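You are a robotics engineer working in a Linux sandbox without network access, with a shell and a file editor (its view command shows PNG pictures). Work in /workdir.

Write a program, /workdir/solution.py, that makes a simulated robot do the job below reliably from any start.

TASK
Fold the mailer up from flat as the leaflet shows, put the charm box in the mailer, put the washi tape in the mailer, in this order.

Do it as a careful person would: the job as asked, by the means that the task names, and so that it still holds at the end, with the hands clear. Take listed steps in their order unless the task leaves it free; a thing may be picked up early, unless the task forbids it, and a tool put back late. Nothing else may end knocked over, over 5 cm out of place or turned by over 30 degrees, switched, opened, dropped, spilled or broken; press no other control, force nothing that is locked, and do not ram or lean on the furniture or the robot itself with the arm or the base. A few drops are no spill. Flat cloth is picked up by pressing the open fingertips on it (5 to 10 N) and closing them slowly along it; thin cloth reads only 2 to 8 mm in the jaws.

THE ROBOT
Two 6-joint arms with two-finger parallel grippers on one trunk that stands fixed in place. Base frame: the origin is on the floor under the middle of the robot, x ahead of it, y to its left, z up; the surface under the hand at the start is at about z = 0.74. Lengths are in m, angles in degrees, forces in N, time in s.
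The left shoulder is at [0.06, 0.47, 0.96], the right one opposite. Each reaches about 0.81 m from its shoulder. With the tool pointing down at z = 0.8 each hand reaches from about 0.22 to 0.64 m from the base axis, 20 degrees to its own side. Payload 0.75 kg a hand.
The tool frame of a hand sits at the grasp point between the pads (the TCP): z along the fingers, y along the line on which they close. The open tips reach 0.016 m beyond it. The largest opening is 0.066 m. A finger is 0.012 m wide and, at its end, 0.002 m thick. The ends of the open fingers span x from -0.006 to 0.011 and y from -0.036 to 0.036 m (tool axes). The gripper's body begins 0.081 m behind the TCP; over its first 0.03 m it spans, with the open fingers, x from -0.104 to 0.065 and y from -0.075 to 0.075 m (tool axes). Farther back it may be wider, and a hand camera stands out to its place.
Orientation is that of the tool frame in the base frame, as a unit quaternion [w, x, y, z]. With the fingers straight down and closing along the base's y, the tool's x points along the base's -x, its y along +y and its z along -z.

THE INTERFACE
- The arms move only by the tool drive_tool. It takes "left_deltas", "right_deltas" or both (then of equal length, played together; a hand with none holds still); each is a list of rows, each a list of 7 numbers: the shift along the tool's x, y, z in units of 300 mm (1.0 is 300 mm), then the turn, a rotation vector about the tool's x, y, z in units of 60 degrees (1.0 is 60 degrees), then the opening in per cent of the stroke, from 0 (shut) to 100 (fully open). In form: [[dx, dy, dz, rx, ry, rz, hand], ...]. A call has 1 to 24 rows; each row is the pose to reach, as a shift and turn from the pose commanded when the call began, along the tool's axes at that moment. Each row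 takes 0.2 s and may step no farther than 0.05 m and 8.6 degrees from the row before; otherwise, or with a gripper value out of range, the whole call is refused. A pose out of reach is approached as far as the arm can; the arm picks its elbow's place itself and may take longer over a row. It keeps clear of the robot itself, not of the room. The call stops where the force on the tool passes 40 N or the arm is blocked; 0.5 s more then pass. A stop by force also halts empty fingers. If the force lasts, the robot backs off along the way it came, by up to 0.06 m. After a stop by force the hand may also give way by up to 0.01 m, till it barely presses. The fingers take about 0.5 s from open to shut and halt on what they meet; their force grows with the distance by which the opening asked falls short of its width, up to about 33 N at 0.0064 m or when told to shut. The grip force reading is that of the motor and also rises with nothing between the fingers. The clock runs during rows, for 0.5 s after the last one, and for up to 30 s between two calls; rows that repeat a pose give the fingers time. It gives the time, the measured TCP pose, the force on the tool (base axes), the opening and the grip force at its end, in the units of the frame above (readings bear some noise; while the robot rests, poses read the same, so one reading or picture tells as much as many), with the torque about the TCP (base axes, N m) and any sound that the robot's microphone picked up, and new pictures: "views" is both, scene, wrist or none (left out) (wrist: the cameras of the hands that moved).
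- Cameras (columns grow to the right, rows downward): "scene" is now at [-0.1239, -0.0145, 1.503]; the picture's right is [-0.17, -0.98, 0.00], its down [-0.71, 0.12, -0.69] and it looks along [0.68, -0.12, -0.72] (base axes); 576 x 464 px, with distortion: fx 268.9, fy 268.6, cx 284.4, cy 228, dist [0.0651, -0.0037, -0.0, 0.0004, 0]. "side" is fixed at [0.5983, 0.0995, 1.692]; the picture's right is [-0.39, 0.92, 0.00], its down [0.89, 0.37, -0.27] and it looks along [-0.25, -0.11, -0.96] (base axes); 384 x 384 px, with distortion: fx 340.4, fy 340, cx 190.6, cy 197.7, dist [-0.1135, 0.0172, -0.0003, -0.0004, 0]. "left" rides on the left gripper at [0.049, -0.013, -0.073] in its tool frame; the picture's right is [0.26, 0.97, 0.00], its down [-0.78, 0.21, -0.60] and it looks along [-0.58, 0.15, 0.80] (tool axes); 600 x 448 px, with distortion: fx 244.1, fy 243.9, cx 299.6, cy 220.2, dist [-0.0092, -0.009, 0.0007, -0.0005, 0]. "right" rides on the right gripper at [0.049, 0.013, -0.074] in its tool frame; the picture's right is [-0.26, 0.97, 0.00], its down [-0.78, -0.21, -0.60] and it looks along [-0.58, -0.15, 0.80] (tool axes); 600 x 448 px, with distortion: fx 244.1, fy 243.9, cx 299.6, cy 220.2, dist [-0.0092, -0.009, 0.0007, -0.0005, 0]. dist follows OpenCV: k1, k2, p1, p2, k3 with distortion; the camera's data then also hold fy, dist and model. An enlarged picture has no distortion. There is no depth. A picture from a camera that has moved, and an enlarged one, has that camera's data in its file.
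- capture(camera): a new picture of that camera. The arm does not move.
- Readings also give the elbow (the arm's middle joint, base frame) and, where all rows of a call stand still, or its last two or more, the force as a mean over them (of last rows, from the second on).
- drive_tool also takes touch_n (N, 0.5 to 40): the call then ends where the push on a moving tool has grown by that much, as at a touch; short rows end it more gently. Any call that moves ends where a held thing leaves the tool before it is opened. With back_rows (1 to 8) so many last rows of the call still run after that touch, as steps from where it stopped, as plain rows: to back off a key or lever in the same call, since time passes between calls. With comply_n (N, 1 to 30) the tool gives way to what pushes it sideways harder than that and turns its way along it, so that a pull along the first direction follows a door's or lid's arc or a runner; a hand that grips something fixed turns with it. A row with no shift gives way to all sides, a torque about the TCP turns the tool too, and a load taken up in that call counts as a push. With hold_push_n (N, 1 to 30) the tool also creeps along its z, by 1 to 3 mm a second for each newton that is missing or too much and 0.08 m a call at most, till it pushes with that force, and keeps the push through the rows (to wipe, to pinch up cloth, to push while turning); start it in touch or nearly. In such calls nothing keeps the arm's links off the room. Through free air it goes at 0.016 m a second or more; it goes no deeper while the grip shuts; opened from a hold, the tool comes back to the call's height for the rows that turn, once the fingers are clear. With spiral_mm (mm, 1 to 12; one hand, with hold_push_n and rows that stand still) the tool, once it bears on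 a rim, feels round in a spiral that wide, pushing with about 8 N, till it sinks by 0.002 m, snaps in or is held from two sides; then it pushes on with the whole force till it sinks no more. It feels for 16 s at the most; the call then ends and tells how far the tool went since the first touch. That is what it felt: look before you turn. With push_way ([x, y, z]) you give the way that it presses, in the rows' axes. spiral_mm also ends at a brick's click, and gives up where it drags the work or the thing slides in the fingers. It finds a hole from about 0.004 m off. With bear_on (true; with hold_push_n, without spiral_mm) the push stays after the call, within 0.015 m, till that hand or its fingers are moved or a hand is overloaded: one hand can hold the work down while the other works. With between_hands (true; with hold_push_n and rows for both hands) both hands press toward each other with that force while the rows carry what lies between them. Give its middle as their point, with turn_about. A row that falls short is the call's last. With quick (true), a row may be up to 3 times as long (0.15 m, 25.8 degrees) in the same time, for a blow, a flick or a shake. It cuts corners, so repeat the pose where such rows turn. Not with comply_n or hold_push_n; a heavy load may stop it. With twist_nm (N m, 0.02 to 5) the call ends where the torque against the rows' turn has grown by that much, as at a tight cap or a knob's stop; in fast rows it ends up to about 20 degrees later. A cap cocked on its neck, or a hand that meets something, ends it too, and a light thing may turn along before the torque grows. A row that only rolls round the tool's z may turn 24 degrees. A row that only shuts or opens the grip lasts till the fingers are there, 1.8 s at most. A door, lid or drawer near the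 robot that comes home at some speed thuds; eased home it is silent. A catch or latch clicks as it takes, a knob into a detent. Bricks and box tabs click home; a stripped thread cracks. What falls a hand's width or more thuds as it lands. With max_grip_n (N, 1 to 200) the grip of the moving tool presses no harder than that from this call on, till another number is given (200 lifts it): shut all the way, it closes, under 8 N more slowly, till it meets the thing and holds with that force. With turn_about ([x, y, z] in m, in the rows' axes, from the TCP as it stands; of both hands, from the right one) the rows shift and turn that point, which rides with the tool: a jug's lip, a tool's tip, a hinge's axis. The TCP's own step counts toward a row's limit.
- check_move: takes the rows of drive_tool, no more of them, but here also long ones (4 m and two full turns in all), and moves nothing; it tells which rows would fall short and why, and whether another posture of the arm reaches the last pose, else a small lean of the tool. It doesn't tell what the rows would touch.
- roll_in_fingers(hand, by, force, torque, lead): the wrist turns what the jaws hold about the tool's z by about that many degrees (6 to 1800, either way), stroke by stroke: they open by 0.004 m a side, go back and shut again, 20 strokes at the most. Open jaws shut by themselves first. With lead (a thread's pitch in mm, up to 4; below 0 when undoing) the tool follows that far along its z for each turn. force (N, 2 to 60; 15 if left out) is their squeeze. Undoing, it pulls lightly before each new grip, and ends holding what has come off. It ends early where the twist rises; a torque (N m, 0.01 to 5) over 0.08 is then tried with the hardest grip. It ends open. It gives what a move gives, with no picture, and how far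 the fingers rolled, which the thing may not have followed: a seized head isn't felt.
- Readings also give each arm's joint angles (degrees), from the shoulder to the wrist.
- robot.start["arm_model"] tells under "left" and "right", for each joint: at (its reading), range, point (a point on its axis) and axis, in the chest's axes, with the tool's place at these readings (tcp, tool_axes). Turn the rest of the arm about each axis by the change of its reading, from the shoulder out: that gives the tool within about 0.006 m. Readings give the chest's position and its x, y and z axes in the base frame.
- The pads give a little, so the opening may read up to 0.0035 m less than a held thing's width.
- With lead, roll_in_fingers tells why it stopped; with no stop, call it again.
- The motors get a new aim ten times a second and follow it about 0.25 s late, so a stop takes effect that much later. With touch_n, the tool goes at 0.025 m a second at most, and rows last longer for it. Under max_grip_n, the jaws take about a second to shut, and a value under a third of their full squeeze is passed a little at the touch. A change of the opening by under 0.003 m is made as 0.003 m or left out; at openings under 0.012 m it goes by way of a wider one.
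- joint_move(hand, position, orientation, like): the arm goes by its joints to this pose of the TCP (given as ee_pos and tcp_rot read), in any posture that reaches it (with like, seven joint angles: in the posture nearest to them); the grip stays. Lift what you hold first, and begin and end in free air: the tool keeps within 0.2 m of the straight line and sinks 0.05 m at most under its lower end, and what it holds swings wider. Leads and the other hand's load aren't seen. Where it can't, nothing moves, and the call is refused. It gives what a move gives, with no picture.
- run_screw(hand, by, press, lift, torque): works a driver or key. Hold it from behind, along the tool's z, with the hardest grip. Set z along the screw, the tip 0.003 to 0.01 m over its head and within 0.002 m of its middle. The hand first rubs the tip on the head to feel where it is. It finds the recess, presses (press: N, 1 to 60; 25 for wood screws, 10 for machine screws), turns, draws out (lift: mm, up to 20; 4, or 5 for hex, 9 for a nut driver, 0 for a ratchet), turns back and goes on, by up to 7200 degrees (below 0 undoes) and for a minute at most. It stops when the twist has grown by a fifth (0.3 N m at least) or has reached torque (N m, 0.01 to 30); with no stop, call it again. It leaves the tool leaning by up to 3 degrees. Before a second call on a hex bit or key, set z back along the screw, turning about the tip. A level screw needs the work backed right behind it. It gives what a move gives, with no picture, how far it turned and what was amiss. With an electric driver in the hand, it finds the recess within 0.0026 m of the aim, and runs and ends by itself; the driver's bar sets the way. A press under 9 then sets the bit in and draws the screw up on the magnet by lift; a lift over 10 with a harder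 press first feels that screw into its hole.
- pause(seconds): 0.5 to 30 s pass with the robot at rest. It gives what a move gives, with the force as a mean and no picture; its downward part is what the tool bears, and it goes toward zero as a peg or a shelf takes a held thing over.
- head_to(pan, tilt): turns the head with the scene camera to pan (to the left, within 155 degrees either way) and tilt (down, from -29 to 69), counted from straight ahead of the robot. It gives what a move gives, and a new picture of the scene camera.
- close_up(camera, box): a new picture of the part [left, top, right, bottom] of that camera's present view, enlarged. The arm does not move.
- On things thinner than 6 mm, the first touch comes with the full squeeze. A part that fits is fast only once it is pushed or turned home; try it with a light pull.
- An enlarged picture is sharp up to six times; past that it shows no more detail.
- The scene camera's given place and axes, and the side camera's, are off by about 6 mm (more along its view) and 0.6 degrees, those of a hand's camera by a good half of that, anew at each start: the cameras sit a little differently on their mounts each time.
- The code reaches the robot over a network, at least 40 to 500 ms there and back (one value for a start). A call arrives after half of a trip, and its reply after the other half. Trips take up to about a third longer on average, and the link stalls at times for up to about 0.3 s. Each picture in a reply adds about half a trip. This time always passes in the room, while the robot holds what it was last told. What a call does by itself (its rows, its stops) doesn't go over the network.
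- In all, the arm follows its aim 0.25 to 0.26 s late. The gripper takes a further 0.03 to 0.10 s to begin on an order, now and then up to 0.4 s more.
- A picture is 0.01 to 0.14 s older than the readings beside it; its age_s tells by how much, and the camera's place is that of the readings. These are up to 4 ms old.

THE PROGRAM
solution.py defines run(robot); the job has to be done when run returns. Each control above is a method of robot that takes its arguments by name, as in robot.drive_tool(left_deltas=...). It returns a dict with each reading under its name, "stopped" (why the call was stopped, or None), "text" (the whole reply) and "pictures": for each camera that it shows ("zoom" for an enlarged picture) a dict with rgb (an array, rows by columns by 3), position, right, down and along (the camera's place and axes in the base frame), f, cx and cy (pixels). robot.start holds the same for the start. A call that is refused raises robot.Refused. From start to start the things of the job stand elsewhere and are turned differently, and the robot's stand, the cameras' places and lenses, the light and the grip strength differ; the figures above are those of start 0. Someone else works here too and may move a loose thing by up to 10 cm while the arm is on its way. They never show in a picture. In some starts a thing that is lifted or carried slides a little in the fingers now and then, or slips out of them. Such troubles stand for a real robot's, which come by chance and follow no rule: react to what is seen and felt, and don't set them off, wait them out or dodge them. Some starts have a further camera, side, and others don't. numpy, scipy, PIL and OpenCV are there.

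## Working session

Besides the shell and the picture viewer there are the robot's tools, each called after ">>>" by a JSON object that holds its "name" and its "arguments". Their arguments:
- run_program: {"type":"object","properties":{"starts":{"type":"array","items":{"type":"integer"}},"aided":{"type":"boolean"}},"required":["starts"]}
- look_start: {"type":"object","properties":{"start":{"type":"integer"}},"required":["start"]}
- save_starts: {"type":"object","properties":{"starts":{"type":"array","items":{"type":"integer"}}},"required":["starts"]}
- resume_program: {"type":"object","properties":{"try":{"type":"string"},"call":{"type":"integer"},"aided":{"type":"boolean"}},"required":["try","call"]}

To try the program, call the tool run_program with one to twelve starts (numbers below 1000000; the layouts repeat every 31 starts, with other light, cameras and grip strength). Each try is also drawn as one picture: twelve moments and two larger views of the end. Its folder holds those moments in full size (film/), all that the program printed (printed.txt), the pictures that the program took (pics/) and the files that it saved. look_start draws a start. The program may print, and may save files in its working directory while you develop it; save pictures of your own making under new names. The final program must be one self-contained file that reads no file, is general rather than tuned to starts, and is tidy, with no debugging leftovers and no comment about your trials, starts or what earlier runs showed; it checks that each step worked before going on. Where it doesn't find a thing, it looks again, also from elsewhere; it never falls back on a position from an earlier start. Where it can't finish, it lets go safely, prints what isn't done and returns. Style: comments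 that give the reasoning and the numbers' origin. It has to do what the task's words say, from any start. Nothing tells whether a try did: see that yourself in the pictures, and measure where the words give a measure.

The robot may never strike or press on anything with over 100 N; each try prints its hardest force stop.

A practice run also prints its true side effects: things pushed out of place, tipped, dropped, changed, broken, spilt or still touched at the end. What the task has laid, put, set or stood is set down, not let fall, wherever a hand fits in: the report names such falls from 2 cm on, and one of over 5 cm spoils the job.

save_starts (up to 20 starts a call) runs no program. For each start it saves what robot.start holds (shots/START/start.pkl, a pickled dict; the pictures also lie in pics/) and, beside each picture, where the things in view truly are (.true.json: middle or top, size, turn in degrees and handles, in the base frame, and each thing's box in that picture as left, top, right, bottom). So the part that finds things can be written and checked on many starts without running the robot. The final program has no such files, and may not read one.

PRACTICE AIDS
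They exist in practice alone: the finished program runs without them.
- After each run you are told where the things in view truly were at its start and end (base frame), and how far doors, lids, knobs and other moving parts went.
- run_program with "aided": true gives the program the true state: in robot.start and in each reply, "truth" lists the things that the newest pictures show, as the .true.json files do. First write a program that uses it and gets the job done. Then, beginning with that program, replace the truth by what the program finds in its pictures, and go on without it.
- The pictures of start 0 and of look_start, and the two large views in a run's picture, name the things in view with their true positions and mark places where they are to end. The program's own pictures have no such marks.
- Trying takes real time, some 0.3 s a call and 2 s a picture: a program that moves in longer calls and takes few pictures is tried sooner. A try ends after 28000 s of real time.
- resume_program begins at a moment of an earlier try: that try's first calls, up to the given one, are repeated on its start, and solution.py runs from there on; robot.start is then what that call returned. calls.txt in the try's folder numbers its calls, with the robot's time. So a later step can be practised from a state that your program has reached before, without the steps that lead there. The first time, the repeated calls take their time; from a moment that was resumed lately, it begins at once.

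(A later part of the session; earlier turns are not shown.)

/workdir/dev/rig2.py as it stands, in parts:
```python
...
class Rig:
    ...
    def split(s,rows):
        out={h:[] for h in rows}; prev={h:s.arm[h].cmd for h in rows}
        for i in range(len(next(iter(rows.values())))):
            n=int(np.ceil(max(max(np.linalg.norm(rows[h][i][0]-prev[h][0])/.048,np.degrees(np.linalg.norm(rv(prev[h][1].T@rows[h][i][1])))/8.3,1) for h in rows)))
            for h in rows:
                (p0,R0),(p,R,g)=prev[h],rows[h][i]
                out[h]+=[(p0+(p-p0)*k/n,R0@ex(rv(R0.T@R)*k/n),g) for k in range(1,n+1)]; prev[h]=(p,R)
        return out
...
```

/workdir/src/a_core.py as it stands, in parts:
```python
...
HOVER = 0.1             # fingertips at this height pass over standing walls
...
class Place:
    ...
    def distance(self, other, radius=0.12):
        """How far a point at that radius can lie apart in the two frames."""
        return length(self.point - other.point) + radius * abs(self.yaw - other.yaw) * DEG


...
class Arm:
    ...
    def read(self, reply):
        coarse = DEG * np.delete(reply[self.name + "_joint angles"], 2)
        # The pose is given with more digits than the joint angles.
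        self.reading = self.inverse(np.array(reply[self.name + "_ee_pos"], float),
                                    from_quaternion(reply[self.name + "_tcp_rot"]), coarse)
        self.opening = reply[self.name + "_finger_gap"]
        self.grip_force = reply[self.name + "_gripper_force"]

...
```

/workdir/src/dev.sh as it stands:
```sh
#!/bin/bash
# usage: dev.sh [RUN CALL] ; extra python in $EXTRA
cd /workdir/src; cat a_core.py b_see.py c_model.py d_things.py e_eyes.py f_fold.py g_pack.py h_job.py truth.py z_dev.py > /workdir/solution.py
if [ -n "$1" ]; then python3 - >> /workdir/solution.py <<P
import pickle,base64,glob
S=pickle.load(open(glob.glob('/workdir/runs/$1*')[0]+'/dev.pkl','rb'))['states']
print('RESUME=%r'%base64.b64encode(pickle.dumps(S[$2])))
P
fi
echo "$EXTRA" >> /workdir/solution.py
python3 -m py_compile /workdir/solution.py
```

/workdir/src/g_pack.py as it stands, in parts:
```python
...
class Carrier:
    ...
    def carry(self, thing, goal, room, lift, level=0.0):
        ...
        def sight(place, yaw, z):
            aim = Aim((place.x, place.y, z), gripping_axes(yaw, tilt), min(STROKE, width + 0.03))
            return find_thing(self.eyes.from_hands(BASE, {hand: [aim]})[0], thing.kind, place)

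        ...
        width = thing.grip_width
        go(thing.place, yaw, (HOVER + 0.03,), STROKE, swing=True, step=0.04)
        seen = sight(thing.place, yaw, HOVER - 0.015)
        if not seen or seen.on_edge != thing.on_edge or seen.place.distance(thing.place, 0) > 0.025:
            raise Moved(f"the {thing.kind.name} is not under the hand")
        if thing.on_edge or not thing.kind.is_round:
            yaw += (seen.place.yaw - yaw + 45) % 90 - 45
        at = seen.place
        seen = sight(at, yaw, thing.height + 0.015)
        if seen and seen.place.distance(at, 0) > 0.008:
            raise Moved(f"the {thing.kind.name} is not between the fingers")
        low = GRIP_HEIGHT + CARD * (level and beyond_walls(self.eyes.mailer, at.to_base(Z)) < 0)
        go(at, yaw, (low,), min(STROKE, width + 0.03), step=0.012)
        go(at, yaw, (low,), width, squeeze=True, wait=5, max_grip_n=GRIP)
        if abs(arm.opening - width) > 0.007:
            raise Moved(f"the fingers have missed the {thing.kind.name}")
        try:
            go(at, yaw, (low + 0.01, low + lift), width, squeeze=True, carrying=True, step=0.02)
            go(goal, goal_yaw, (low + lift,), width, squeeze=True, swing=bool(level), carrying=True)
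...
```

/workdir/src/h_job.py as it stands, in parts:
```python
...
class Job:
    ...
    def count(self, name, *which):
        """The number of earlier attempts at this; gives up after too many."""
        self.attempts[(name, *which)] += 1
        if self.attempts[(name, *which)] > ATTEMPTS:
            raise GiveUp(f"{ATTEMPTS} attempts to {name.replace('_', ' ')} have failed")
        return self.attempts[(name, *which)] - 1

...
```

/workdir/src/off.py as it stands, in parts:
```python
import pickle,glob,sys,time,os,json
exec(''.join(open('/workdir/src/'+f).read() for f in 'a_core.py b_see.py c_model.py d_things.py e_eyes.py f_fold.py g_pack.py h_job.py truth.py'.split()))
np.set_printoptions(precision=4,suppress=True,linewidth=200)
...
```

```bash
cd /workdir/src; python3 - <<'E'
def sub(f,a,b):
    s=open(f).read(); assert s.count(a)==1,(f,a,s.count(a)); open(f,'w').write(s.replace(a,b))
sub('g_pack.py','''        seen = sight(at, yaw, thing.height + 0.015)
        if seen and seen.place.distance(at, 0) > 0.008:
''','''        # From just over the thing the fingers may hide it; then it is looked for from higher up again.
        seen = sight(at, yaw, thing.height + 0.015) or sight(at, yaw, HOVER - 0.015)
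        if not seen or seen.place.distance(at, 0) > 0.008:
''')
E
./mk.sh a_core.py b_see.py c_model.py d_things.py e_eyes.py f_fold.py g_pack.py h_job.py; python3 - <<'E'
import re
s=open('/workdir/solution.py').read()
print('triple blanks',len(re.findall(r'\n{4,}',s)),'long',sum(len(l)>120 for l in s.split('\n')),'lines',s.count('\n'))
print(re.findall(r'open\(|pickle|truth|imwrite',s))
E
diff final_v1.py ../solution.py | grep -c '^[<>]'; cp ../solution.py final_v2.py; md5sum ../solution.py; for d in ../runs/078_*; do echo -n "$(ls $d/pics/*_left.png | wc -l) "; done
```

```text
triple blanks 1 long 0 lines 1605
[]
60
38ee1a2a8b5a4ed8c0ff3df82f10ca82  ../solution.py
37 40 39 40 40 39 45 52 39 40 
```

>>> {"name": "run_program", "arguments": {"starts": [600014,712345,48211,903377,157903,826004], "aided": false}}

```text
start 600014: the program ran to its end; ended at 785 s after 340 calls; force stops 0; side effects: none; picture: runs/085_start600014/film.png
truly, at the start (base frame, m): mailer middle [0.437, 0.065, 0.741], turned 100.0 degrees; charm box middle [0.306, 0.335, 0.753], turned -137.0 degrees; mailer inside top [0.433, 0.064, 0.743], turned 100.0 degrees; washi tape middle [0.31, -0.368, 0.75], turned 48.0 degrees; mailer right back ear middle [0.318, 0.181, 0.741], turned to 0.0 degrees (shut 90.0, open 0.0); mailer right wall top middle [0.406, 0.237, 0.741], turned to 0.0 degrees (shut 90.0, open 0.0); mailer right outer wall middle [0.412, 0.203, 0.741], turned to 0.0 degrees (shut 90.0, open 0.0); mailer right inner wall middle [0.4, 0.271, 0.741], turned to 0.0 degrees (shut 90.0, open 0.0); mailer right front ear middle [0.508, 0.215, 0.741], turned to 0.0 degrees (shut 90.0, open 0.0); mailer back wall middle [0.34, 0.048, 0.741],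 turned to 0.0 degrees (shut 90.0, open 0.0); mailer front wall middle [0.533, 0.082, 0.741], turned to 0.0 degrees (shut 90.0, open 0.0); mailer left back ear middle [0.365, -0.085, 0.741], turned to 0.0 degrees (shut 90.0, open 0.0); mailer left outer wall middle [0.461, -0.073, 0.741], turned to 0.0 degrees (shut 90.0, open 0.0); mailer left wall top middle [0.468, -0.107, 0.741], turned to 0.0 degrees (shut 90.0, open 0.0); mailer left inner wall middle [0.474, -0.141, 0.741], turned to 0.0 degrees (shut 90.0, open 0.0); mailer left front ear middle [0.556, -0.051, 0.741], turned to 0.0 degrees (shut 90.0, open 0.0)
truly, at the end (base frame, m): mailer middle [0.453, 0.013, 0.741], turned 85.0 degrees; charm box middle [0.456, 0.042, 0.756], turned -94.0 degrees; mailer inside top [0.449, 0.013, 0.743], turned 85.0 degrees; washi tape middle [0.45, -0.029, 0.753], turned 89.0 degrees; mailer left wall top middle [0.444, -0.092, 0.805], turned to 81.3 degrees (shut 90.0, open 0.0); mailer right wall top middle [0.462, 0.118, 0.805], turned to 80.7 degrees (shut 90.0, open 0.0); mailer right back ear middle [0.426, 0.121, 0.772], turned to 89.6 degrees (shut 90.0, open 0.0); mailer left outer wall middle [0.444, -0.095, 0.773], turned to 89.6 degrees (shut 90.0, open 0.0); sequin pot middle [0.53, -0.28, 0.759], turned -90.0 degrees; mailer left back ear middle [0.408, -0.088, 0.772], turned to 89.6 degrees (shut 90.0, open 0.0); mailer right outer wall middle [0.462, 0.121, 0.773], turned to 89.6 degrees (shut 90.0, open 0.0); mailer left inner wall middle [0.444, -0.088, 0.774], turned to 97.9 degrees (shut 90.0, open 0.0); mailer right inner wall middle [0.462, 0.114, 0.775], turned to 98.6 degrees (shut 90.0, open 0.0); mailer left front ear middle [0.481, -0.095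, 0.772], turned to 89.6 degrees (shut 90.0, open 0.0); mailer right front ear middle [0.499, 0.115, 0.772], turned to 89.6 degrees (shut 90.0, open 0.0); mailer back wall middle [0.387, 0.019, 0.773], turned to 90.1 degrees (shut 90.0, open 0.0)
truly, parts that move: mailer right back ear turns from 90 (shut) to 0 (open) degrees: 0 at the start, -74.5 to 172 on the way, 89.6 at the end; mailer right wall top turns from 90 (shut) to 0 (open) degrees: 0 at the start, 0 to 99.2 on the way, 80.7 at the end; mailer right outer wall turns from 90 (shut) to 0 (open) degrees: 0 at the start, -4.5 to 90.4 on the way, 89.6 at the end; mailer right inner wall turns from 90 (shut) to 0 (open) degrees: 0 at the start, 0 to 109.3 on the way, 98.6 at the end; mailer right front ear turns from 90 (shut) to 0 (open) degrees: 0 at the start, -77.2 to 172 on the way, 89.6 at the end; mailer back wall turns from 90 (shut) to 0 (open) degrees: 0 at the start, 0 to 160.2 on the way, 90.1 at the end; mailer front wall turns from 90 (shut) to 0 (open) degrees: 0 at the start, 0 to 161 on the way, 89.2 at the end; mailer left back ear turns from 90 (shut) to 0 (open) degrees: 0 at the start, -74.2 to 172 on the way, 89.6 at the end
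carry: the charm box is not between the fingers
The mailer is folded, and the charm box and the washi tape are in it.

start 712345: the program ran to its end; ended at 665 s after 316 calls; force stops 0; side effects: none; picture: runs/085_start712345/film.png
truly, at the start (base frame, m): mailer middle [0.473, -0.011, 0.741], turned 101.0 degrees; charm box middle [0.457, 0.327, 0.753], turned 65.0 degrees; mailer inside top [0.469, -0.012, 0.743], turned 101.0 degrees; washi tape middle [0.423, -0.332, 0.75], turned -56.0 degrees; mailer right back ear middle [0.352, 0.103, 0.741], turned to 0.0 degrees (shut 90.0, open 0.0); mailer back wall middle [0.376, -0.03, 0.741], turned to 0.0 degrees (shut 90.0, open 0.0); mailer left back ear middle [0.403, -0.162, 0.741], turned to 0.0 degrees (shut 90.0, open 0.0); mailer right outer wall middle [0.446, 0.127, 0.741], turned to 0.0 degrees (shut 90.0, open 0.0); mailer right wall top middle [0.439, 0.161, 0.741], turned to 0.0 degrees (shut 90.0, open 0.0); mailer right inner wall middle [0.433, 0.195, 0.741], turned to 0.0 degrees (shut 90.0, open 0.0); mailer left outer wall middle [0.499, -0.148, 0.741], turned to 0.0 degrees (shut 90.0, open 0.0); mailer left wall top middle [0.506, -0.182, 0.741], turned to 0.0 degrees (shut 90.0, open 0.0); mailer right front ear middle [0.542, 0.14, 0.741], turned to 0.0 degrees (shut 90.0, open 0.0); mailer left inner wall middle [0.512, -0.216, 0.741], turned to 0.0 degrees (shut 90.0, open 0.0); mailer front wall middle [0.569, 0.008, 0.741], turned to 0.0 degrees (shut 90.0, open 0.0)
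truly, at the end (base frame, m): mailer middle [0.463, 0.017, 0.741], turned 87.0 degrees; charm box middle [0.461, 0.04, 0.756], turned 87.0 degrees; mailer inside top [0.459, 0.018, 0.743], turned 87.0 degrees; washi tape middle [0.459, -0.025, 0.753], turned 0.0 degrees; mailer right wall top middle [0.469, 0.122, 0.805], turned to 80.1 degrees (shut 90.0, open 0.0); mailer left wall top middle [0.457, -0.088, 0.805], turned to 80.2 degrees (shut 90.0, open 0.0); mailer right back ear middle [0.433, 0.124, 0.772], turned to 89.6 degrees (shut 90.0, open 0.0); mailer right outer wall middle [0.469, 0.126, 0.773], turned to 89.6 degrees (shut 90.0, open 0.0); mailer right inner wall middle [0.469, 0.119, 0.775], turned to 99.2 degrees (shut 90.0, open 0.0); mailer left outer wall middle [0.457, -0.091, 0.773], turned to 89.6 degrees (shut 90.0, open 0.0); mailer left back ear middle [0.42, -0.085, 0.772], turned to 89.6 degrees (shut 90.0, open 0.0); mailer left inner wall middle [0.457, -0.084, 0.775], turned to 99.0 degrees (shut 90.0, open 0.0); mailer right front ear middle [0.506, 0.12, 0.772], turned to 89.6 degrees (shut 90.0, open 0.0); mailer left front ear middle [0.494, -0.09, 0.772], turned to 89.6 degrees (shut 90.0, open 0.0); sequin pot middle [0.58, -0.33, 0.759], turned -90.0 degrees; mailer back wall middle [0.397, 0.021, 0.773], turned to 90.2 degrees (shut 90.0, open 0.0)
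truly, parts that move: mailer right back ear turns from 90 (shut) to 0 (open) degrees: 0 at the start, -71.2 to 172 on the way, 89.6 at the end; mailer back wall turns from 90 (shut) to 0 (open) degrees: 0 at the start, -0.1 to 159.1 on the way, 90.2 at the end; mailer left back ear turns from 90 (shut) to 0 (open) degrees: 0 at the start, -65.4 to 172 on the way, 89.6 at the end; mailer right outer wall turns from 90 (shut) to 0 (open) degrees: 0 at the start, -3.4 to 90 on the way, 89.6 at the end; mailer right wall top turns from 90 (shut) to 0 (open) degrees: 0 at the start, 0 to 98.5 on the way, 80.1 at the end; mailer right inner wall turns from 90 (shut) to 0 (open) degrees: 0 at the start, 0 to 110.5 on the way, 99.2 at the end; mailer left outer wall turns from 90 (shut) to 0 (open) degrees: 0 at the start, 0 to 90.3 on the way, 89.6 at the end; mailer left wall top turns from 90 (shut) to 0 (open) degrees: 0 at the start, 0 to 99.4 on the way, 80.2 at the end
The mailer is folded, and the charm box and the washi tape are in it.

start 48211: the program ran to its end; ended at 751 s after 346 calls; force stops 1, the hardest at 40 N; side effects: none; picture: runs/085_start48211/film.png
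truly, at the start (base frame, m): mailer middle [0.413, 0.034, 0.741], turned -118.0 degrees; charm box middle [0.317, 0.338, 0.753], turned 29.0 degrees; mailer inside top [0.416, 0.032, 0.743], turned -118.0 degrees; washi tape middle [0.318, -0.324, 0.75], turned 140.0 degrees; mailer left front ear middle [0.391, 0.199, 0.741], turned to 0.0 degrees (shut 90.0, open 0.0); mailer right front ear middle [0.264, -0.039, 0.741], turned to 0.0 degrees (shut 90.0, open 0.0); mailer front wall middle [0.326, 0.08, 0.741], turned to 0.0 degrees (shut 90.0, open 0.0); mailer right wall top middle [0.33, -0.12, 0.741], turned to 0.0 degrees (shut 90.0, open 0.0); mailer right outer wall middle [0.346, -0.089, 0.741], turned to 0.0 degrees (shut 90.0, open 0.0); mailer right inner wall middle [0.314, -0.15, 0.741], turned to 0.0 degrees (shut 90.0, open 0.0); mailer left outer wall middle [0.479, 0.157, 0.741], turned to 0.0 degrees (shut 90.0, open 0.0); mailer right back ear middle [0.434, -0.131, 0.741], turned to 0.0 degrees (shut 90.0, open 0.0); mailer left wall top middle [0.495, 0.188, 0.741], turned to 0.0 degrees (shut 90.0, open 0.0); mailer left inner wall middle [0.512, 0.218, 0.741], turned to 0.0 degrees (shut 90.0, open 0.0); mailer back wall middle [0.499, -0.012, 0.741], turned to 0.0 degrees (shut 90.0, open 0.0); mailer left back ear middle [0.562, 0.107, 0.741], turned to 0.0 degrees (shut 90.0, open 0.0)
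truly, at the end (base frame, m): mailer middle [0.464, 0.001, 0.741], turned -97.0 degrees; charm box middle [0.466, 0.034, 0.756], turned -97.0 degrees; mailer inside top [0.468, 0.001, 0.743], turned -97.0 degrees; washi tape middle [0.461, -0.033, 0.753], turned -167.0 degrees; mailer right wall top middle [0.451, -0.103, 0.805], turned to 80.2 degrees (shut 90.0, open 0.0); mailer left wall top middle [0.477, 0.106, 0.805], turned to 80.1 degrees (shut 90.0, open 0.0); mailer left front ear middle [0.441, 0.11, 0.772], turned to 89.6 degrees (shut 90.0, open 0.0); sequin pot middle [0.53, -0.28, 0.759], turned -90.0 degrees; mailer right outer wall middle [0.451, -0.106, 0.773], turned to 89.6 degrees (shut 90.0, open 0.0); mailer right front ear middle [0.415, -0.098, 0.772], turned to 89.6 degrees (shut 90.0, open 0.0); mailer left outer wall middle [0.478, 0.109, 0.773], turned to 89.6 degrees (shut 90.0, open 0.0); mailer right inner wall middle [0.452, -0.099, 0.775], turned to 99.1 degrees (shut 90.0, open 0.0); mailer left inner wall middle [0.477, 0.102, 0.775], turned to 99.2 degrees (shut 90.0, open 0.0); mailer right back ear middle [0.488, -0.107, 0.772], turned to 89.6 degrees (shut 90.0, open 0.0); mailer left back ear middle [0.514, 0.101, 0.772], turned to 89.6 degrees (shut 90.0, open 0.0); mailer front wall middle [0.399, 0.01, 0.773], turned to 90.4 degrees (shut 90.0, open 0.0)
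truly, parts that move: mailer left front ear turns from 90 (shut) to 0 (open) degrees: 0 at the start, -78.8 to 172 on the way, 89.6 at the end; mailer right front ear turns from 90 (shut) to 0 (open) degrees: 0 at the start, -78.8 to 172 on the way, 89.6 at the end; mailer front wall turns from 90 (shut) to 0 (open) degrees: 0 at the start, -0.1 to 161.5 on the way, 90.4 at the end; mailer right wall top turns from 90 (shut) to 0 (open) degrees: 0 at the start, 0 to 99.1 on the way, 80.2 at the end; mailer right outer wall turns from 90 (shut) to 0 (open) degrees: 0 at the start, -0.1 to 90.4 on the way, 89.6 at the end; mailer right inner wall turns from 90 (shut) to 0 (open) degrees: 0 at the start, 0 to 109.9 on the way, 99.1 at the end; mailer left outer wall turns from 90 (shut) to 0 (open) degrees: 0 at the start, -3.4 to 90 on the way, 89.6 at the end; mailer right back ear turns from 90 (shut) to 0 (open) degrees: 0 at the start, -76.8 to 172 on the way, 89.6 at the end
fold_wall: stopped in row 6 (right hand): the force on the tool passed its limit at 40 N (the readings are from after the stop); the commanded pose is now the measured one
The mailer is folded, and the charm box and the washi tape are in it.

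start 903377: the program ran to its end; ended at 804 s after 345 calls; force stops 0; side effects: none; picture: runs/085_start903377/film.png
truly, at the start (base frame, m): mailer middle [0.413, 0.034, 0.741], turned -118.0 degrees; charm box middle [0.317, 0.338, 0.753], turned 29.0 degrees; mailer inside top [0.416, 0.032, 0.743], turned -118.0 degrees; washi tape middle [0.318, -0.324, 0.75], turned 140.0 degrees; mailer left front ear middle [0.391, 0.199, 0.741], turned to 0.0 degrees (shut 90.0, open 0.0); mailer left outer wall middle [0.479, 0.157, 0.741], turned to 0.0 degrees (shut 90.0, open 0.0); mailer front wall middle [0.326, 0.08, 0.741], turned to 0.0 degrees (shut 90.0, open 0.0); mailer left wall top middle [0.495, 0.188, 0.741], turned to 0.0 degrees (shut 90.0, open 0.0); mailer left inner wall middle [0.512, 0.218, 0.741], turned to 0.0 degrees (shut 90.0, open 0.0); mailer left back ear middle [0.562, 0.107, 0.741], turned to 0.0 degrees (shut 90.0, open 0.0); mailer back wall middle [0.499, -0.012, 0.741], turned to 0.0 degrees (shut 90.0, open 0.0); mailer right front ear middle [0.264, -0.039, 0.741], turned to 0.0 degrees (shut 90.0, open 0.0); mailer right wall top middle [0.33, -0.12, 0.741], turned to 0.0 degrees (shut 90.0, open 0.0); mailer right inner wall middle [0.314, -0.15, 0.741], turned to 0.0 degrees (shut 90.0, open 0.0); mailer right outer wall middle [0.346, -0.089, 0.741], turned to 0.0 degrees (shut 90.0, open 0.0); mailer right back ear middle [0.434, -0.131, 0.741], turned to 0.0 degrees (shut 90.0, open 0.0)
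truly, at the end (base frame, m): mailer middle [0.471, -0.003, 0.741], turned -100.0 degrees; charm box middle [0.472, 0.028, 0.756], turned -100.0 degrees; mailer inside top [0.475, -0.004, 0.743], turned -100.0 degrees; washi tape middle [0.463, -0.041, 0.753], turned 180.0 degrees; mailer right wall top middle [0.453, -0.106, 0.805], turned to 80.2 degrees (shut 90.0, open 0.0); mailer left wall top middle [0.49, 0.101, 0.805], turned to 80.3 degrees (shut 90.0, open 0.0); mailer left front ear middle [0.454, 0.107, 0.771], turned to 89.6 degrees (shut 90.0, open 0.0); sequin pot middle [0.53, -0.28, 0.759], turned -90.0 degrees; mailer right outer wall middle [0.452, -0.11, 0.773], turned to 89.6 degrees (shut 90.0, open 0.0); mailer left outer wall middle [0.49, 0.104, 0.773], turned to 89.6 degrees (shut 90.0, open 0.0); mailer left inner wall middle [0.489, 0.097, 0.775], turned to 99.0 degrees (shut 90.0, open 0.0); mailer right inner wall middle [0.453, -0.103, 0.775], turned to 99.0 degrees (shut 90.0, open 0.0); mailer right front ear middle [0.417, -0.1, 0.771], turned to 89.6 degrees (shut 90.0, open 0.0); mailer right back ear middle [0.489, -0.113, 0.772], turned to 89.6 degrees (shut 90.0, open 0.0); mailer left back ear middle [0.526, 0.094, 0.772], turned to 89.6 degrees (shut 90.0, open 0.0); mailer front wall middle [0.406, 0.009, 0.773], turned to 90.5 degrees (shut 90.0, open 0.0)
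truly, parts that move: mailer left front ear turns from 90 (shut) to 0 (open) degrees: 0 at the start, -77.1 to 172 on the way, 89.6 at the end; mailer left outer wall turns from 90 (shut) to 0 (open) degrees: 0 at the start, -3.7 to 90.2 on the way, 89.6 at the end; mailer front wall turns from 90 (shut) to 0 (open) degrees: 0 at the start, -0.1 to 161 on the way, 90.5 at the end; mailer left wall top turns from 90 (shut) to 0 (open) degrees: 0 at the start, 0 to 99 on the way, 80.3 at the end; mailer left inner wall turns from 90 (shut) to 0 (open) degrees: 0 at the start, 0 to 109 on the way, 99 at the end; mailer left back ear turns from 90 (shut) to 0 (open) degrees: 0 at the start, -77.3 to 172 on the way, 89.6 at the end; mailer back wall turns from 90 (shut) to 0 (open) degrees: 0 at the start, 0 to 161 on the way, 89.2 at the end; mailer right front ear turns from 90 (shut) to 0 (open) degrees: 0 at the start, -77.1 to 172 on the way, 89.6 at the end
carry: the washi tape is not between the fingers
The mailer is folded, and the charm box and the washi tape are in it.

start 157903: the program ran to its end; ended at 774 s after 322 calls; force stops 0; side effects: none; picture: runs/085_start157903/film.png
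truly, at the start (base frame, m): mailer middle [0.46, -0.024, 0.741], turned 83.0 degrees; charm box middle [0.459, 0.307, 0.753], turned -72.0 degrees; mailer inside top [0.456, -0.023, 0.743], turned 83.0 degrees; washi tape middle [0.675, -0.238, 0.75], turned 95.0 degrees; mailer right back ear middle [0.381, 0.122, 0.741], turned to 0.0 degrees (shut 90.0, open 0.0); mailer right wall top middle [0.482, 0.15, 0.741], turned to 0.0 degrees (shut 90.0, open 0.0); mailer right outer wall middle [0.477, 0.115, 0.741], turned to 0.0 degrees (shut 90.0, open 0.0); mailer right inner wall middle [0.486, 0.184, 0.741], turned to 0.0 degrees (shut 90.0, open 0.0); mailer back wall middle [0.362, -0.011, 0.741], turned to 0.0 degrees (shut 90.0, open 0.0); mailer right front ear middle [0.572, 0.098, 0.741], turned to 0.0 degrees (shut 90.0, open 0.0); mailer left back ear middle [0.347, -0.145, 0.741], turned to 0.0 degrees (shut 90.0, open 0.0); mailer front wall middle [0.557, -0.036, 0.741], turned to 0.0 degrees (shut 90.0, open 0.0)
truly, at the end (base frame, m): mailer middle [0.468, 0.001, 0.741], turned 82.0 degrees; charm box middle [0.468, 0.03, 0.756], turned -7.0 degrees; mailer inside top [0.464, 0.001, 0.743], turned 82.0 degrees; washi tape middle [0.463, -0.044, 0.753], turned 140.0 degrees; mailer left wall top middle [0.454, -0.103, 0.805], turned to 80.3 degrees (shut 90.0, open 0.0); mailer right wall top middle [0.482, 0.105, 0.805], turned to 80.8 degrees (shut 90.0, open 0.0); mailer right back ear middle [0.446, 0.11, 0.772], turned to 89.6 degrees (shut 90.0, open 0.0); mailer left outer wall middle [0.454, -0.107, 0.773], turned to 89.6 degrees (shut 90.0, open 0.0); mailer left back ear middle [0.418, -0.099, 0.772], turned to 89.6 degrees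 (shut 90.0, open 0.0); mailer left inner wall middle [0.455, -0.1, 0.775], turned to 99.0 degrees (shut 90.0, open 0.0); mailer right outer wall middle [0.483, 0.108, 0.773], turned to 89.6 degrees (shut 90.0, open 0.0); mailer right inner wall middle [0.482, 0.101, 0.775], turned to 98.5 degrees (shut 90.0, open 0.0); mailer left front ear middle [0.491, -0.108, 0.772], turned to 89.6 degrees (shut 90.0, open 0.0); mailer right front ear middle [0.519, 0.1, 0.772], turned to 89.6 degrees (shut 90.0, open 0.0); mailer back wall middle [0.402, 0.01, 0.773], turned to 90.4 degrees (shut 90.0, open 0.0); sequin pot middle [0.63, -0.38, 0.759], turned -90.0 degrees
truly, parts that move: mailer right back ear turns from 90 (shut) to 0 (open) degrees: 0 at the start, -77.5 to 172 on the way, 89.6 at the end; mailer right wall top turns from 90 (shut) to 0 (open) degrees: 0 at the start, 0 to 99.1 on the way, 80.8 at the end; mailer right outer wall turns from 90 (shut) to 0 (open) degrees: 0 at the start, -3.4 to 90.4 on the way, 89.6 at the end; mailer right inner wall turns from 90 (shut) to 0 (open) degrees: 0 at the start, -0.1 to 109.8 on the way, 98.5 at the end; mailer back wall turns from 90 (shut) to 0 (open) degrees: 0 at the start, -0.1 to 161.1 on the way, 90.4 at the end; mailer right front ear turns from 90 (shut) to 0 (open) degrees: 0 at the start, -76.9 to 172 on the way, 89.6 at the end; mailer left back ear turns from 90 (shut) to 0 (open) degrees: 0 at the start, -77.5 to 172 on the way, 89.6 at the end; mailer front wall turns from 90 (shut) to 0 (open) degrees: 0 at the start, 0 to 160.9 on the way, 89.3 at the end
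The mailer is folded, and the charm box and the washi tape are in it.

start 826004: the program ran to its end; ended at 283 s after 150 calls; force stops 0; side effects: none; picture: runs/085_start826004/film.png
truly, at the start (base frame, m): mailer middle [0.437, 0.065, 0.741], turned 100.0 degrees; charm box middle [0.306, 0.335, 0.753], turned -137.0 degrees; mailer inside top [0.433, 0.064, 0.743], turned 100.0 degrees; washi tape middle [0.309, -0.369, 0.75], turned 48.0 degrees; mailer right outer wall middle [0.412, 0.203, 0.741], turned to 0.0 degrees (shut 90.0, open 0.0); mailer right back ear middle [0.318, 0.18, 0.741], turned to 0.0 degrees (shut 90.0, open 0.0); mailer right wall top middle [0.406, 0.237, 0.741], turned to 0.0 degrees (shut 90.0, open 0.0); mailer right inner wall middle [0.4, 0.271, 0.741], turned to 0.0 degrees (shut 90.0, open 0.0); mailer left back ear middle [0.365, -0.085, 0.741], turned to 0.0 degrees (shut 90.0, open 0.0); mailer right front ear middle [0.508, 0.214, 0.741], turned to 0.0 degrees (shut 90.0, open 0.0); mailer back wall middle [0.34, 0.047, 0.741], turned to 0.0 degrees (shut 90.0, open 0.0); mailer left wall top middle [0.467, -0.107, 0.741], turned to 0.0 degrees (shut 90.0, open 0.0); mailer left inner wall middle [0.474, -0.141, 0.741], turned to 0.0 degrees (shut 90.0, open 0.0); mailer left outer wall middle [0.461, -0.073, 0.741], turned to 0.0 degrees (shut 90.0, open 0.0); mailer front wall middle [0.533, 0.082, 0.741], turned to 0.0 degrees (shut 90.0, open 0.0); sequin pot middle [0.53, -0.28, 0.759], turned -90.0 degrees
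truly, at the end (base frame, m): mailer middle [0.409, 0.018, 0.741], turned 93.0 degrees; charm box middle [0.298, 0.389, 0.753], turned -137.0 degrees; mailer inside top [0.405, 0.018, 0.743], turned 93.0 degrees; washi tape middle [0.309, -0.369, 0.75], turned 48.0 degrees; mailer right inner wall middle [0.399, 0.227, 0.742], turned to -0.0 degrees (shut 90.0, open 0.0); mailer left inner wall middle [0.419, -0.191, 0.742], turned to -0.0 degrees (shut 90.0, open 0.0); mailer right wall top middle [0.4, 0.193, 0.742], turned to 0.0 degrees (shut 90.0, open 0.0); sequin pot middle [0.53, -0.28, 0.759], turned -90.0 degrees; mailer left wall top middle [0.418, -0.157, 0.742], turned to 0.3 degrees (shut 90.0, open 0.0); mailer right outer wall middle [0.402, 0.158, 0.742], turned to 0.0 degrees (shut 90.0, open 0.0); mailer left outer wall middle [0.416, -0.122, 0.742], turned to 0.0 degrees (shut 90.0, open 0.0); mailer right back ear middle [0.306, 0.148, 0.742], turned to 0.0 degrees (shut 90.0, open 0.0); mailer left back ear middle [0.319, -0.121, 0.742], turned to 0.0 degrees (shut 90.0, open 0.0); mailer right front ear middle [0.499, 0.158, 0.742], turned to 0.1 degrees (shut 90.0, open 0.0); mailer left front ear middle [0.512, -0.112, 0.742], turned to 0.1 degrees (shut 90.0, open 0.0); mailer back wall middle [0.311, 0.013, 0.742], turned to 0.1 degrees (shut 90.0, open 0.0)
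truly, parts that move: mailer right outer wall turns from 90 (shut) to 0 (open) degrees: 0 at the start, 0 to 0 on the way, 0 at the end; mailer right back ear turns from 90 (shut) to 0 (open) degrees: 0 at the start, 0 to 0 on the way, 0 at the end; mailer right wall top turns from 90 (shut) to 0 (open) degrees: 0 at the start, 0 to 0 on the way, 0 at the end; mailer right inner wall turns from 90 (shut) to 0 (open) degrees: 0 at the start, 0 to 0 on the way, -0 at the end; mailer left back ear turns from 90 (shut) to 0 (open) degrees: 0 at the start, 0 to 0.1 on the way, 0 at the end; mailer right front ear turns from 90 (shut) to 0 (open) degrees: 0 at the start, 0 to 0.1 on the way, 0.1 at the end; mailer back wall turns from 90 (shut) to 0 (open) degrees: 0 at the start, 0 to 0.1 on the way, 0.1 at the end; mailer left wall top turns from 90 (shut) to 0 (open) degrees: 0 at the start, 0 to 0.3 on the way, 0.3 at the end
Stopped: 7 attempts to lift ear have failed. Not done: fold the mailer, put the charm box in, put the washi tape in.
```

```bash
cd /workdir/src; EXTRA='STOP_AFTER=lambda n,a: n=="crank_wall" or (n=="lift_ear" and a[-1]>=3)' ./dev.sh; cp ../runs/085_start826004/printed.txt /dev/null
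```

```text
(no output)
```

>>> {"name": "run_program", "arguments": {"starts": [826004], "aided": true}}

```text
start 826004: the program ran to its end; ended at 148 s after 79 calls; force stops 0; side effects: none; picture: runs/086_start826004/film.png
truly, at the start (base frame, m): mailer middle [0.437, 0.065, 0.741], turned 100.0 degrees; charm box middle [0.306, 0.335, 0.753], turned -137.0 degrees; mailer inside top [0.433, 0.064, 0.743], turned 100.0 degrees; washi tape middle [0.309, -0.369, 0.75], turned 48.0 degrees; mailer right outer wall middle [0.412, 0.203, 0.741], turned to 0.0 degrees (shut 90.0, open 0.0); mailer right back ear middle [0.318, 0.18, 0.741], turned to 0.0 degrees (shut 90.0, open 0.0); mailer right wall top middle [0.406, 0.237, 0.741], turned to 0.0 degrees (shut 90.0, open 0.0); mailer right inner wall middle [0.4, 0.271, 0.741], turned to 0.0 degrees (shut 90.0, open 0.0); mailer left back ear middle [0.365, -0.085, 0.741], turned to 0.0 degrees (shut 90.0, open 0.0); mailer right front ear middle [0.508, 0.214, 0.741], turned to 0.0 degrees (shut 90.0, open 0.0); mailer back wall middle [0.34, 0.047, 0.741], turned to 0.0 degrees (shut 90.0, open 0.0); mailer left wall top middle [0.467, -0.107, 0.741], turned to 0.0 degrees (shut 90.0, open 0.0); mailer left inner wall middle [0.474, -0.141, 0.741], turned to 0.0 degrees (shut 90.0, open 0.0); mailer left outer wall middle [0.461, -0.073, 0.741], turned to 0.0 degrees (shut 90.0, open 0.0); mailer front wall middle [0.533, 0.082, 0.741], turned to 0.0 degrees (shut 90.0, open 0.0); sequin pot middle [0.53, -0.28, 0.759], turned -90.0 degrees
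truly, at the end (base frame, m): mailer middle [0.405, 0.021, 0.741], turned 97.0 degrees; charm box middle [0.302, 0.39, 0.753], turned -136.0 degrees; mailer inside top [0.401, 0.021, 0.743], turned 97.0 degrees; washi tape middle [0.309, -0.369, 0.75], turned 48.0 degrees; mailer left inner wall middle [0.431, -0.186, 0.742], turned to -0.0 degrees (shut 90.0, open 0.0); mailer right inner wall middle [0.378, 0.229, 0.742], turned to -0.0 degrees (shut 90.0, open 0.0); mailer left wall top middle [0.427, -0.152, 0.742], turned to 0.5 degrees (shut 90.0, open 0.0); mailer right wall top middle [0.383, 0.195, 0.742], turned to 0.4 degrees (shut 90.0, open 0.0); mailer left outer wall middle [0.422, -0.118, 0.742], turned to 0.0 degrees (shut 90.0, open 0.0); mailer right outer wall middle [0.387, 0.16, 0.741], turned to -0.0 degrees (shut 90.0, open 0.0); mailer right front ear middle [0.484, 0.165, 0.752], turned to 20.9 degrees (shut 90.0, open 0.0); mailer right back ear middle [0.292, 0.143, 0.742], turned to 0.0 degrees (shut 90.0, open 0.0); mailer left back ear middle [0.326, -0.125, 0.742], turned to 0.0 degrees (shut 90.0, open 0.0); sequin pot middle [0.53, -0.28, 0.759], turned -90.0 degrees; mailer left front ear middle [0.517, -0.1, 0.742], turned to 0.1 degrees (shut 90.0, open 0.0); mailer back wall middle [0.307, 0.009, 0.742], turned to 0.0 degrees (shut 90.0, open 0.0)
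truly, parts that move: mailer right outer wall turns from 90 (shut) to 0 (open) degrees: 0 at the start, 0 to 0 on the way, -0 at the end; mailer right back ear turns from 90 (shut) to 0 (open) degrees: 0 at the start, 0 to 0 on the way, 0 at the end; mailer right wall top turns from 90 (shut) to 0 (open) degrees: 0 at the start, 0 to 0.5 on the way, 0.4 at the end; mailer right inner wall turns from 90 (shut) to 0 (open) degrees: 0 at the start, 0 to 0 on the way, -0 at the end; mailer left back ear turns from 90 (shut) to 0 (open) degrees: 0 at the start, 0 to 0 on the way, 0 at the end; mailer right front ear turns from 90 (shut) to 0 (open) degrees: 0 at the start, 0 to 50.6 on the way, 20.9 at the end; mailer back wall turns from 90 (shut) to 0 (open) degrees: 0 at the start, 0 to 0 on the way, 0 at the end; mailer left wall top turns from 90 (shut) to 0 (open) degrees: 0 at the start, 0 to 0.5 on the way, 0.5 at the end
```

```bash
cd /workdir/runs; grep -E "^ (WB|CAL)" 086_start826004/log.txt; awk '/^lift_ear/{p=1} p' 086_start826004/log.txt | grep -v -E "^ conf|  est|  true" | sed -E 's/ rim [^@]*/ /; s/t=[0-9]+ //; s/ cpu [0-9.]+//; s/ \| 0 0 0 0 / /' | cut -c1-150 | head -36
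```

```text
 WB [1.01 1.01 0.98]
 WB [0.95 1.02 1.03]
 WB [0.97 1.01 1.02]
 CAL (436.5 64.5 9.6) shares min 0.42 p10 0.69 true (436.8 64.6 10.1)
 WB [1.01 1.01 0.98]
 WB [0.95 1.02 1.03]
 WB [0.97 1.01 1.02]
 CAL (438.8 61.0 9.6) shares min 0.99 p10 0.99 true (436.8 64.6 10.1)
lift_ear [1, 0] after #69 t=124.9
  #70 16r L(93 149 114) e(0 1 -1) g56.0/0.1 F8 R(93 -51 110) e(0 -1 -0) g0.0/26.1 F9  0 0 | -0 -0 0 0 @404,20,8 
  #72 11r L(93 148 5) e(0 0 1) g56.0/0.1 F2 R(94 -49 4) e(1 1 1) g0.0/25.8 F20  -0 0 | 0 0 0 0 @404,20,8 
  #73 5r L(94 139 5) e(1 -1 0) g56.7/1.7 F13 R(94 -49 4) e(1 1 1) g0.0/25.5 F21  0 0 | 0 0 0 0 @404,20,8 
  #74 1r L(94 138 5) e(1 -2 1) g57.5/4.8 F15 R(94 -49 4) e(1 1 1) g0.0/25.8 F20  0 0 | 0 0 0 0 @404,20,8 
  #75 16r L(95 117 54) e(2 -6 6) g56.3/1.4 F4 R(94 -50 4) e(1 0 1) g0.0/25.8 F21  0 0 | 51 0 0 0 @404,20,7 
  #76 7r L(95 151 124) e(2 1 -0) g56.0/0.0 F2 R(94 -50 4) e(1 0 1) g0.0/26.0 F21  0 0 | 21 0 0 0 @404,20,7 
  #77 8r R(93 -50 118) e(0 0 -2) g0.0/25.6 F1  -0 0 | 21 0 0 0 | -0 0 0 0 @405,21,7 
  #78 18r L(-0 200 141) e(-0 -0 1) g65.0/0.0 F6 R(1 -200 140) e(1 -0 -0) g66.0/0.0 F6  nan 0 | 21 0 0 0 | -0 0 0 0 @405,21,7 
 LOOK #79 (406.4 18.0 6.7) wrong 0.004 err(1.7 -3.3 -0.4)
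crank_wall [1, 0] after #79 t=147.3
END #79 t=147.3
```

```bash
cd /workdir; ls; ls runs | tail -12; wc -l src/*.py; cat runs/085_start826004/printed.txt; cat runs/085_start826004/calls.txt | head -80
```

```text
__pycache__
ana
cal_500001.png
dev
ends_076_077.png
pics
runs
shots
show.py
solution.py
src
start0
084_start600022
084_start600026
084_start600051
084_start600053
084_start600067
085_start157903
085_start48211
085_start600014
085_start712345
085_start826004
085_start903377
086_start826004
   351 src/a_core.py
   221 src/b_see.py
    52 src/c_job0.py
   157 src/c_model.py
   113 src/d_things.py
    30 src/dry.py
   155 src/e_eyes.py
   327 src/f_fold.py
  1573 src/final_candidate.py
  1573 src/final_v1.py
  1605 src/final_v2.py
   106 src/g_pack.py
   175 src/h_job.py
    20 src/off.py
     6 src/pics.py
     6 src/raw.py
     6 src/ri.py
    18 src/truth.py
     6 src/x_ends.py
    25 src/x_lift.py
     3 src/x_one.py
     9 src/x_roll.py
     6 src/x_tilt.py
     5 src/x_wall.py
    17 src/z_cal.py
   116 src/z_dev.py
  6681 total
Stopped: 7 attempts to lift ear have failed. Not done: fold the mailer, put the charm box in, put the washi tape in.
1 1.1 s head_to
2 2.6 s drive_tool
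3 2.6 s close_up
4 2.8 s close_up
5 5.3 s drive_tool
6 8.6 s drive_tool
7 11.9 s drive_tool
8 13.9 s drive_tool
9 16.2 s drive_tool
10 20.5 s drive_tool
11 24.8 s drive_tool
12 27.1 s drive_tool
13 28.8 s drive_tool
14 31.0 s drive_tool
15 33.3 s drive_tool
16 37.2 s drive_tool
17 44.5 s drive_tool
18 44.6 s close_up
19 44.7 s close_up
20 45.6 s drive_tool
21 45.6 s close_up
22 45.8 s close_up
23 46.0 s close_up
24 46.8 s drive_tool
25 46.9 s close_up
26 47.0 s close_up
27 47.2 s close_up
28 49.4 s drive_tool
29 50.6 s drive_tool
30 51.9 s drive_tool
31 53.1 s drive_tool
32 56.3 s drive_tool
33 57.2 s drive_tool
34 58.7 s drive_tool
35 60.0 s drive_tool
36 61.4 s drive_tool
37 63.4 s drive_tool
38 65.6 s drive_tool
39 65.6 s close_up
40 65.8 s close_up
41 66.7 s drive_tool
42 66.7 s close_up
43 66.9 s close_up
44 71.4 s drive_tool
45 71.5 s close_up
46 74.3 s drive_tool
47 74.4 s close_up
48 75.6 s drive_tool
49 76.6 s drive_tool
50 77.6 s drive_tool
51 79.9 s drive_tool
52 81.5 s drive_tool
53 83.5 s drive_tool
54 83.6 s close_up
55 88.6 s drive_tool
56 88.7 s close_up
57 91.5 s drive_tool
58 93.1 s drive_tool
59 93.9 s drive_tool
60 94.7 s drive_tool
61 95.5 s drive_tool
62 99.3 s drive_tool
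63 101.5 s drive_tool
64 103.7 s drive_tool
65 107.9 s drive_tool
66 108.0 s close_up
67 114.3 s drive_tool
68 114.3 s close_up
69 117.2 s drive_tool
70 118.8 s drive_tool
71 119.5 s drive_tool
72 120.3 s drive_tool
73 121.1 s drive_tool
74 124.9 s drive_tool
75 127.0 s drive_tool
76 129.3 s drive_tool
77 133.6 s drive_tool
78 133.8 s close_up
79 140.2 s drive_tool
80 140.3 s close_up
```

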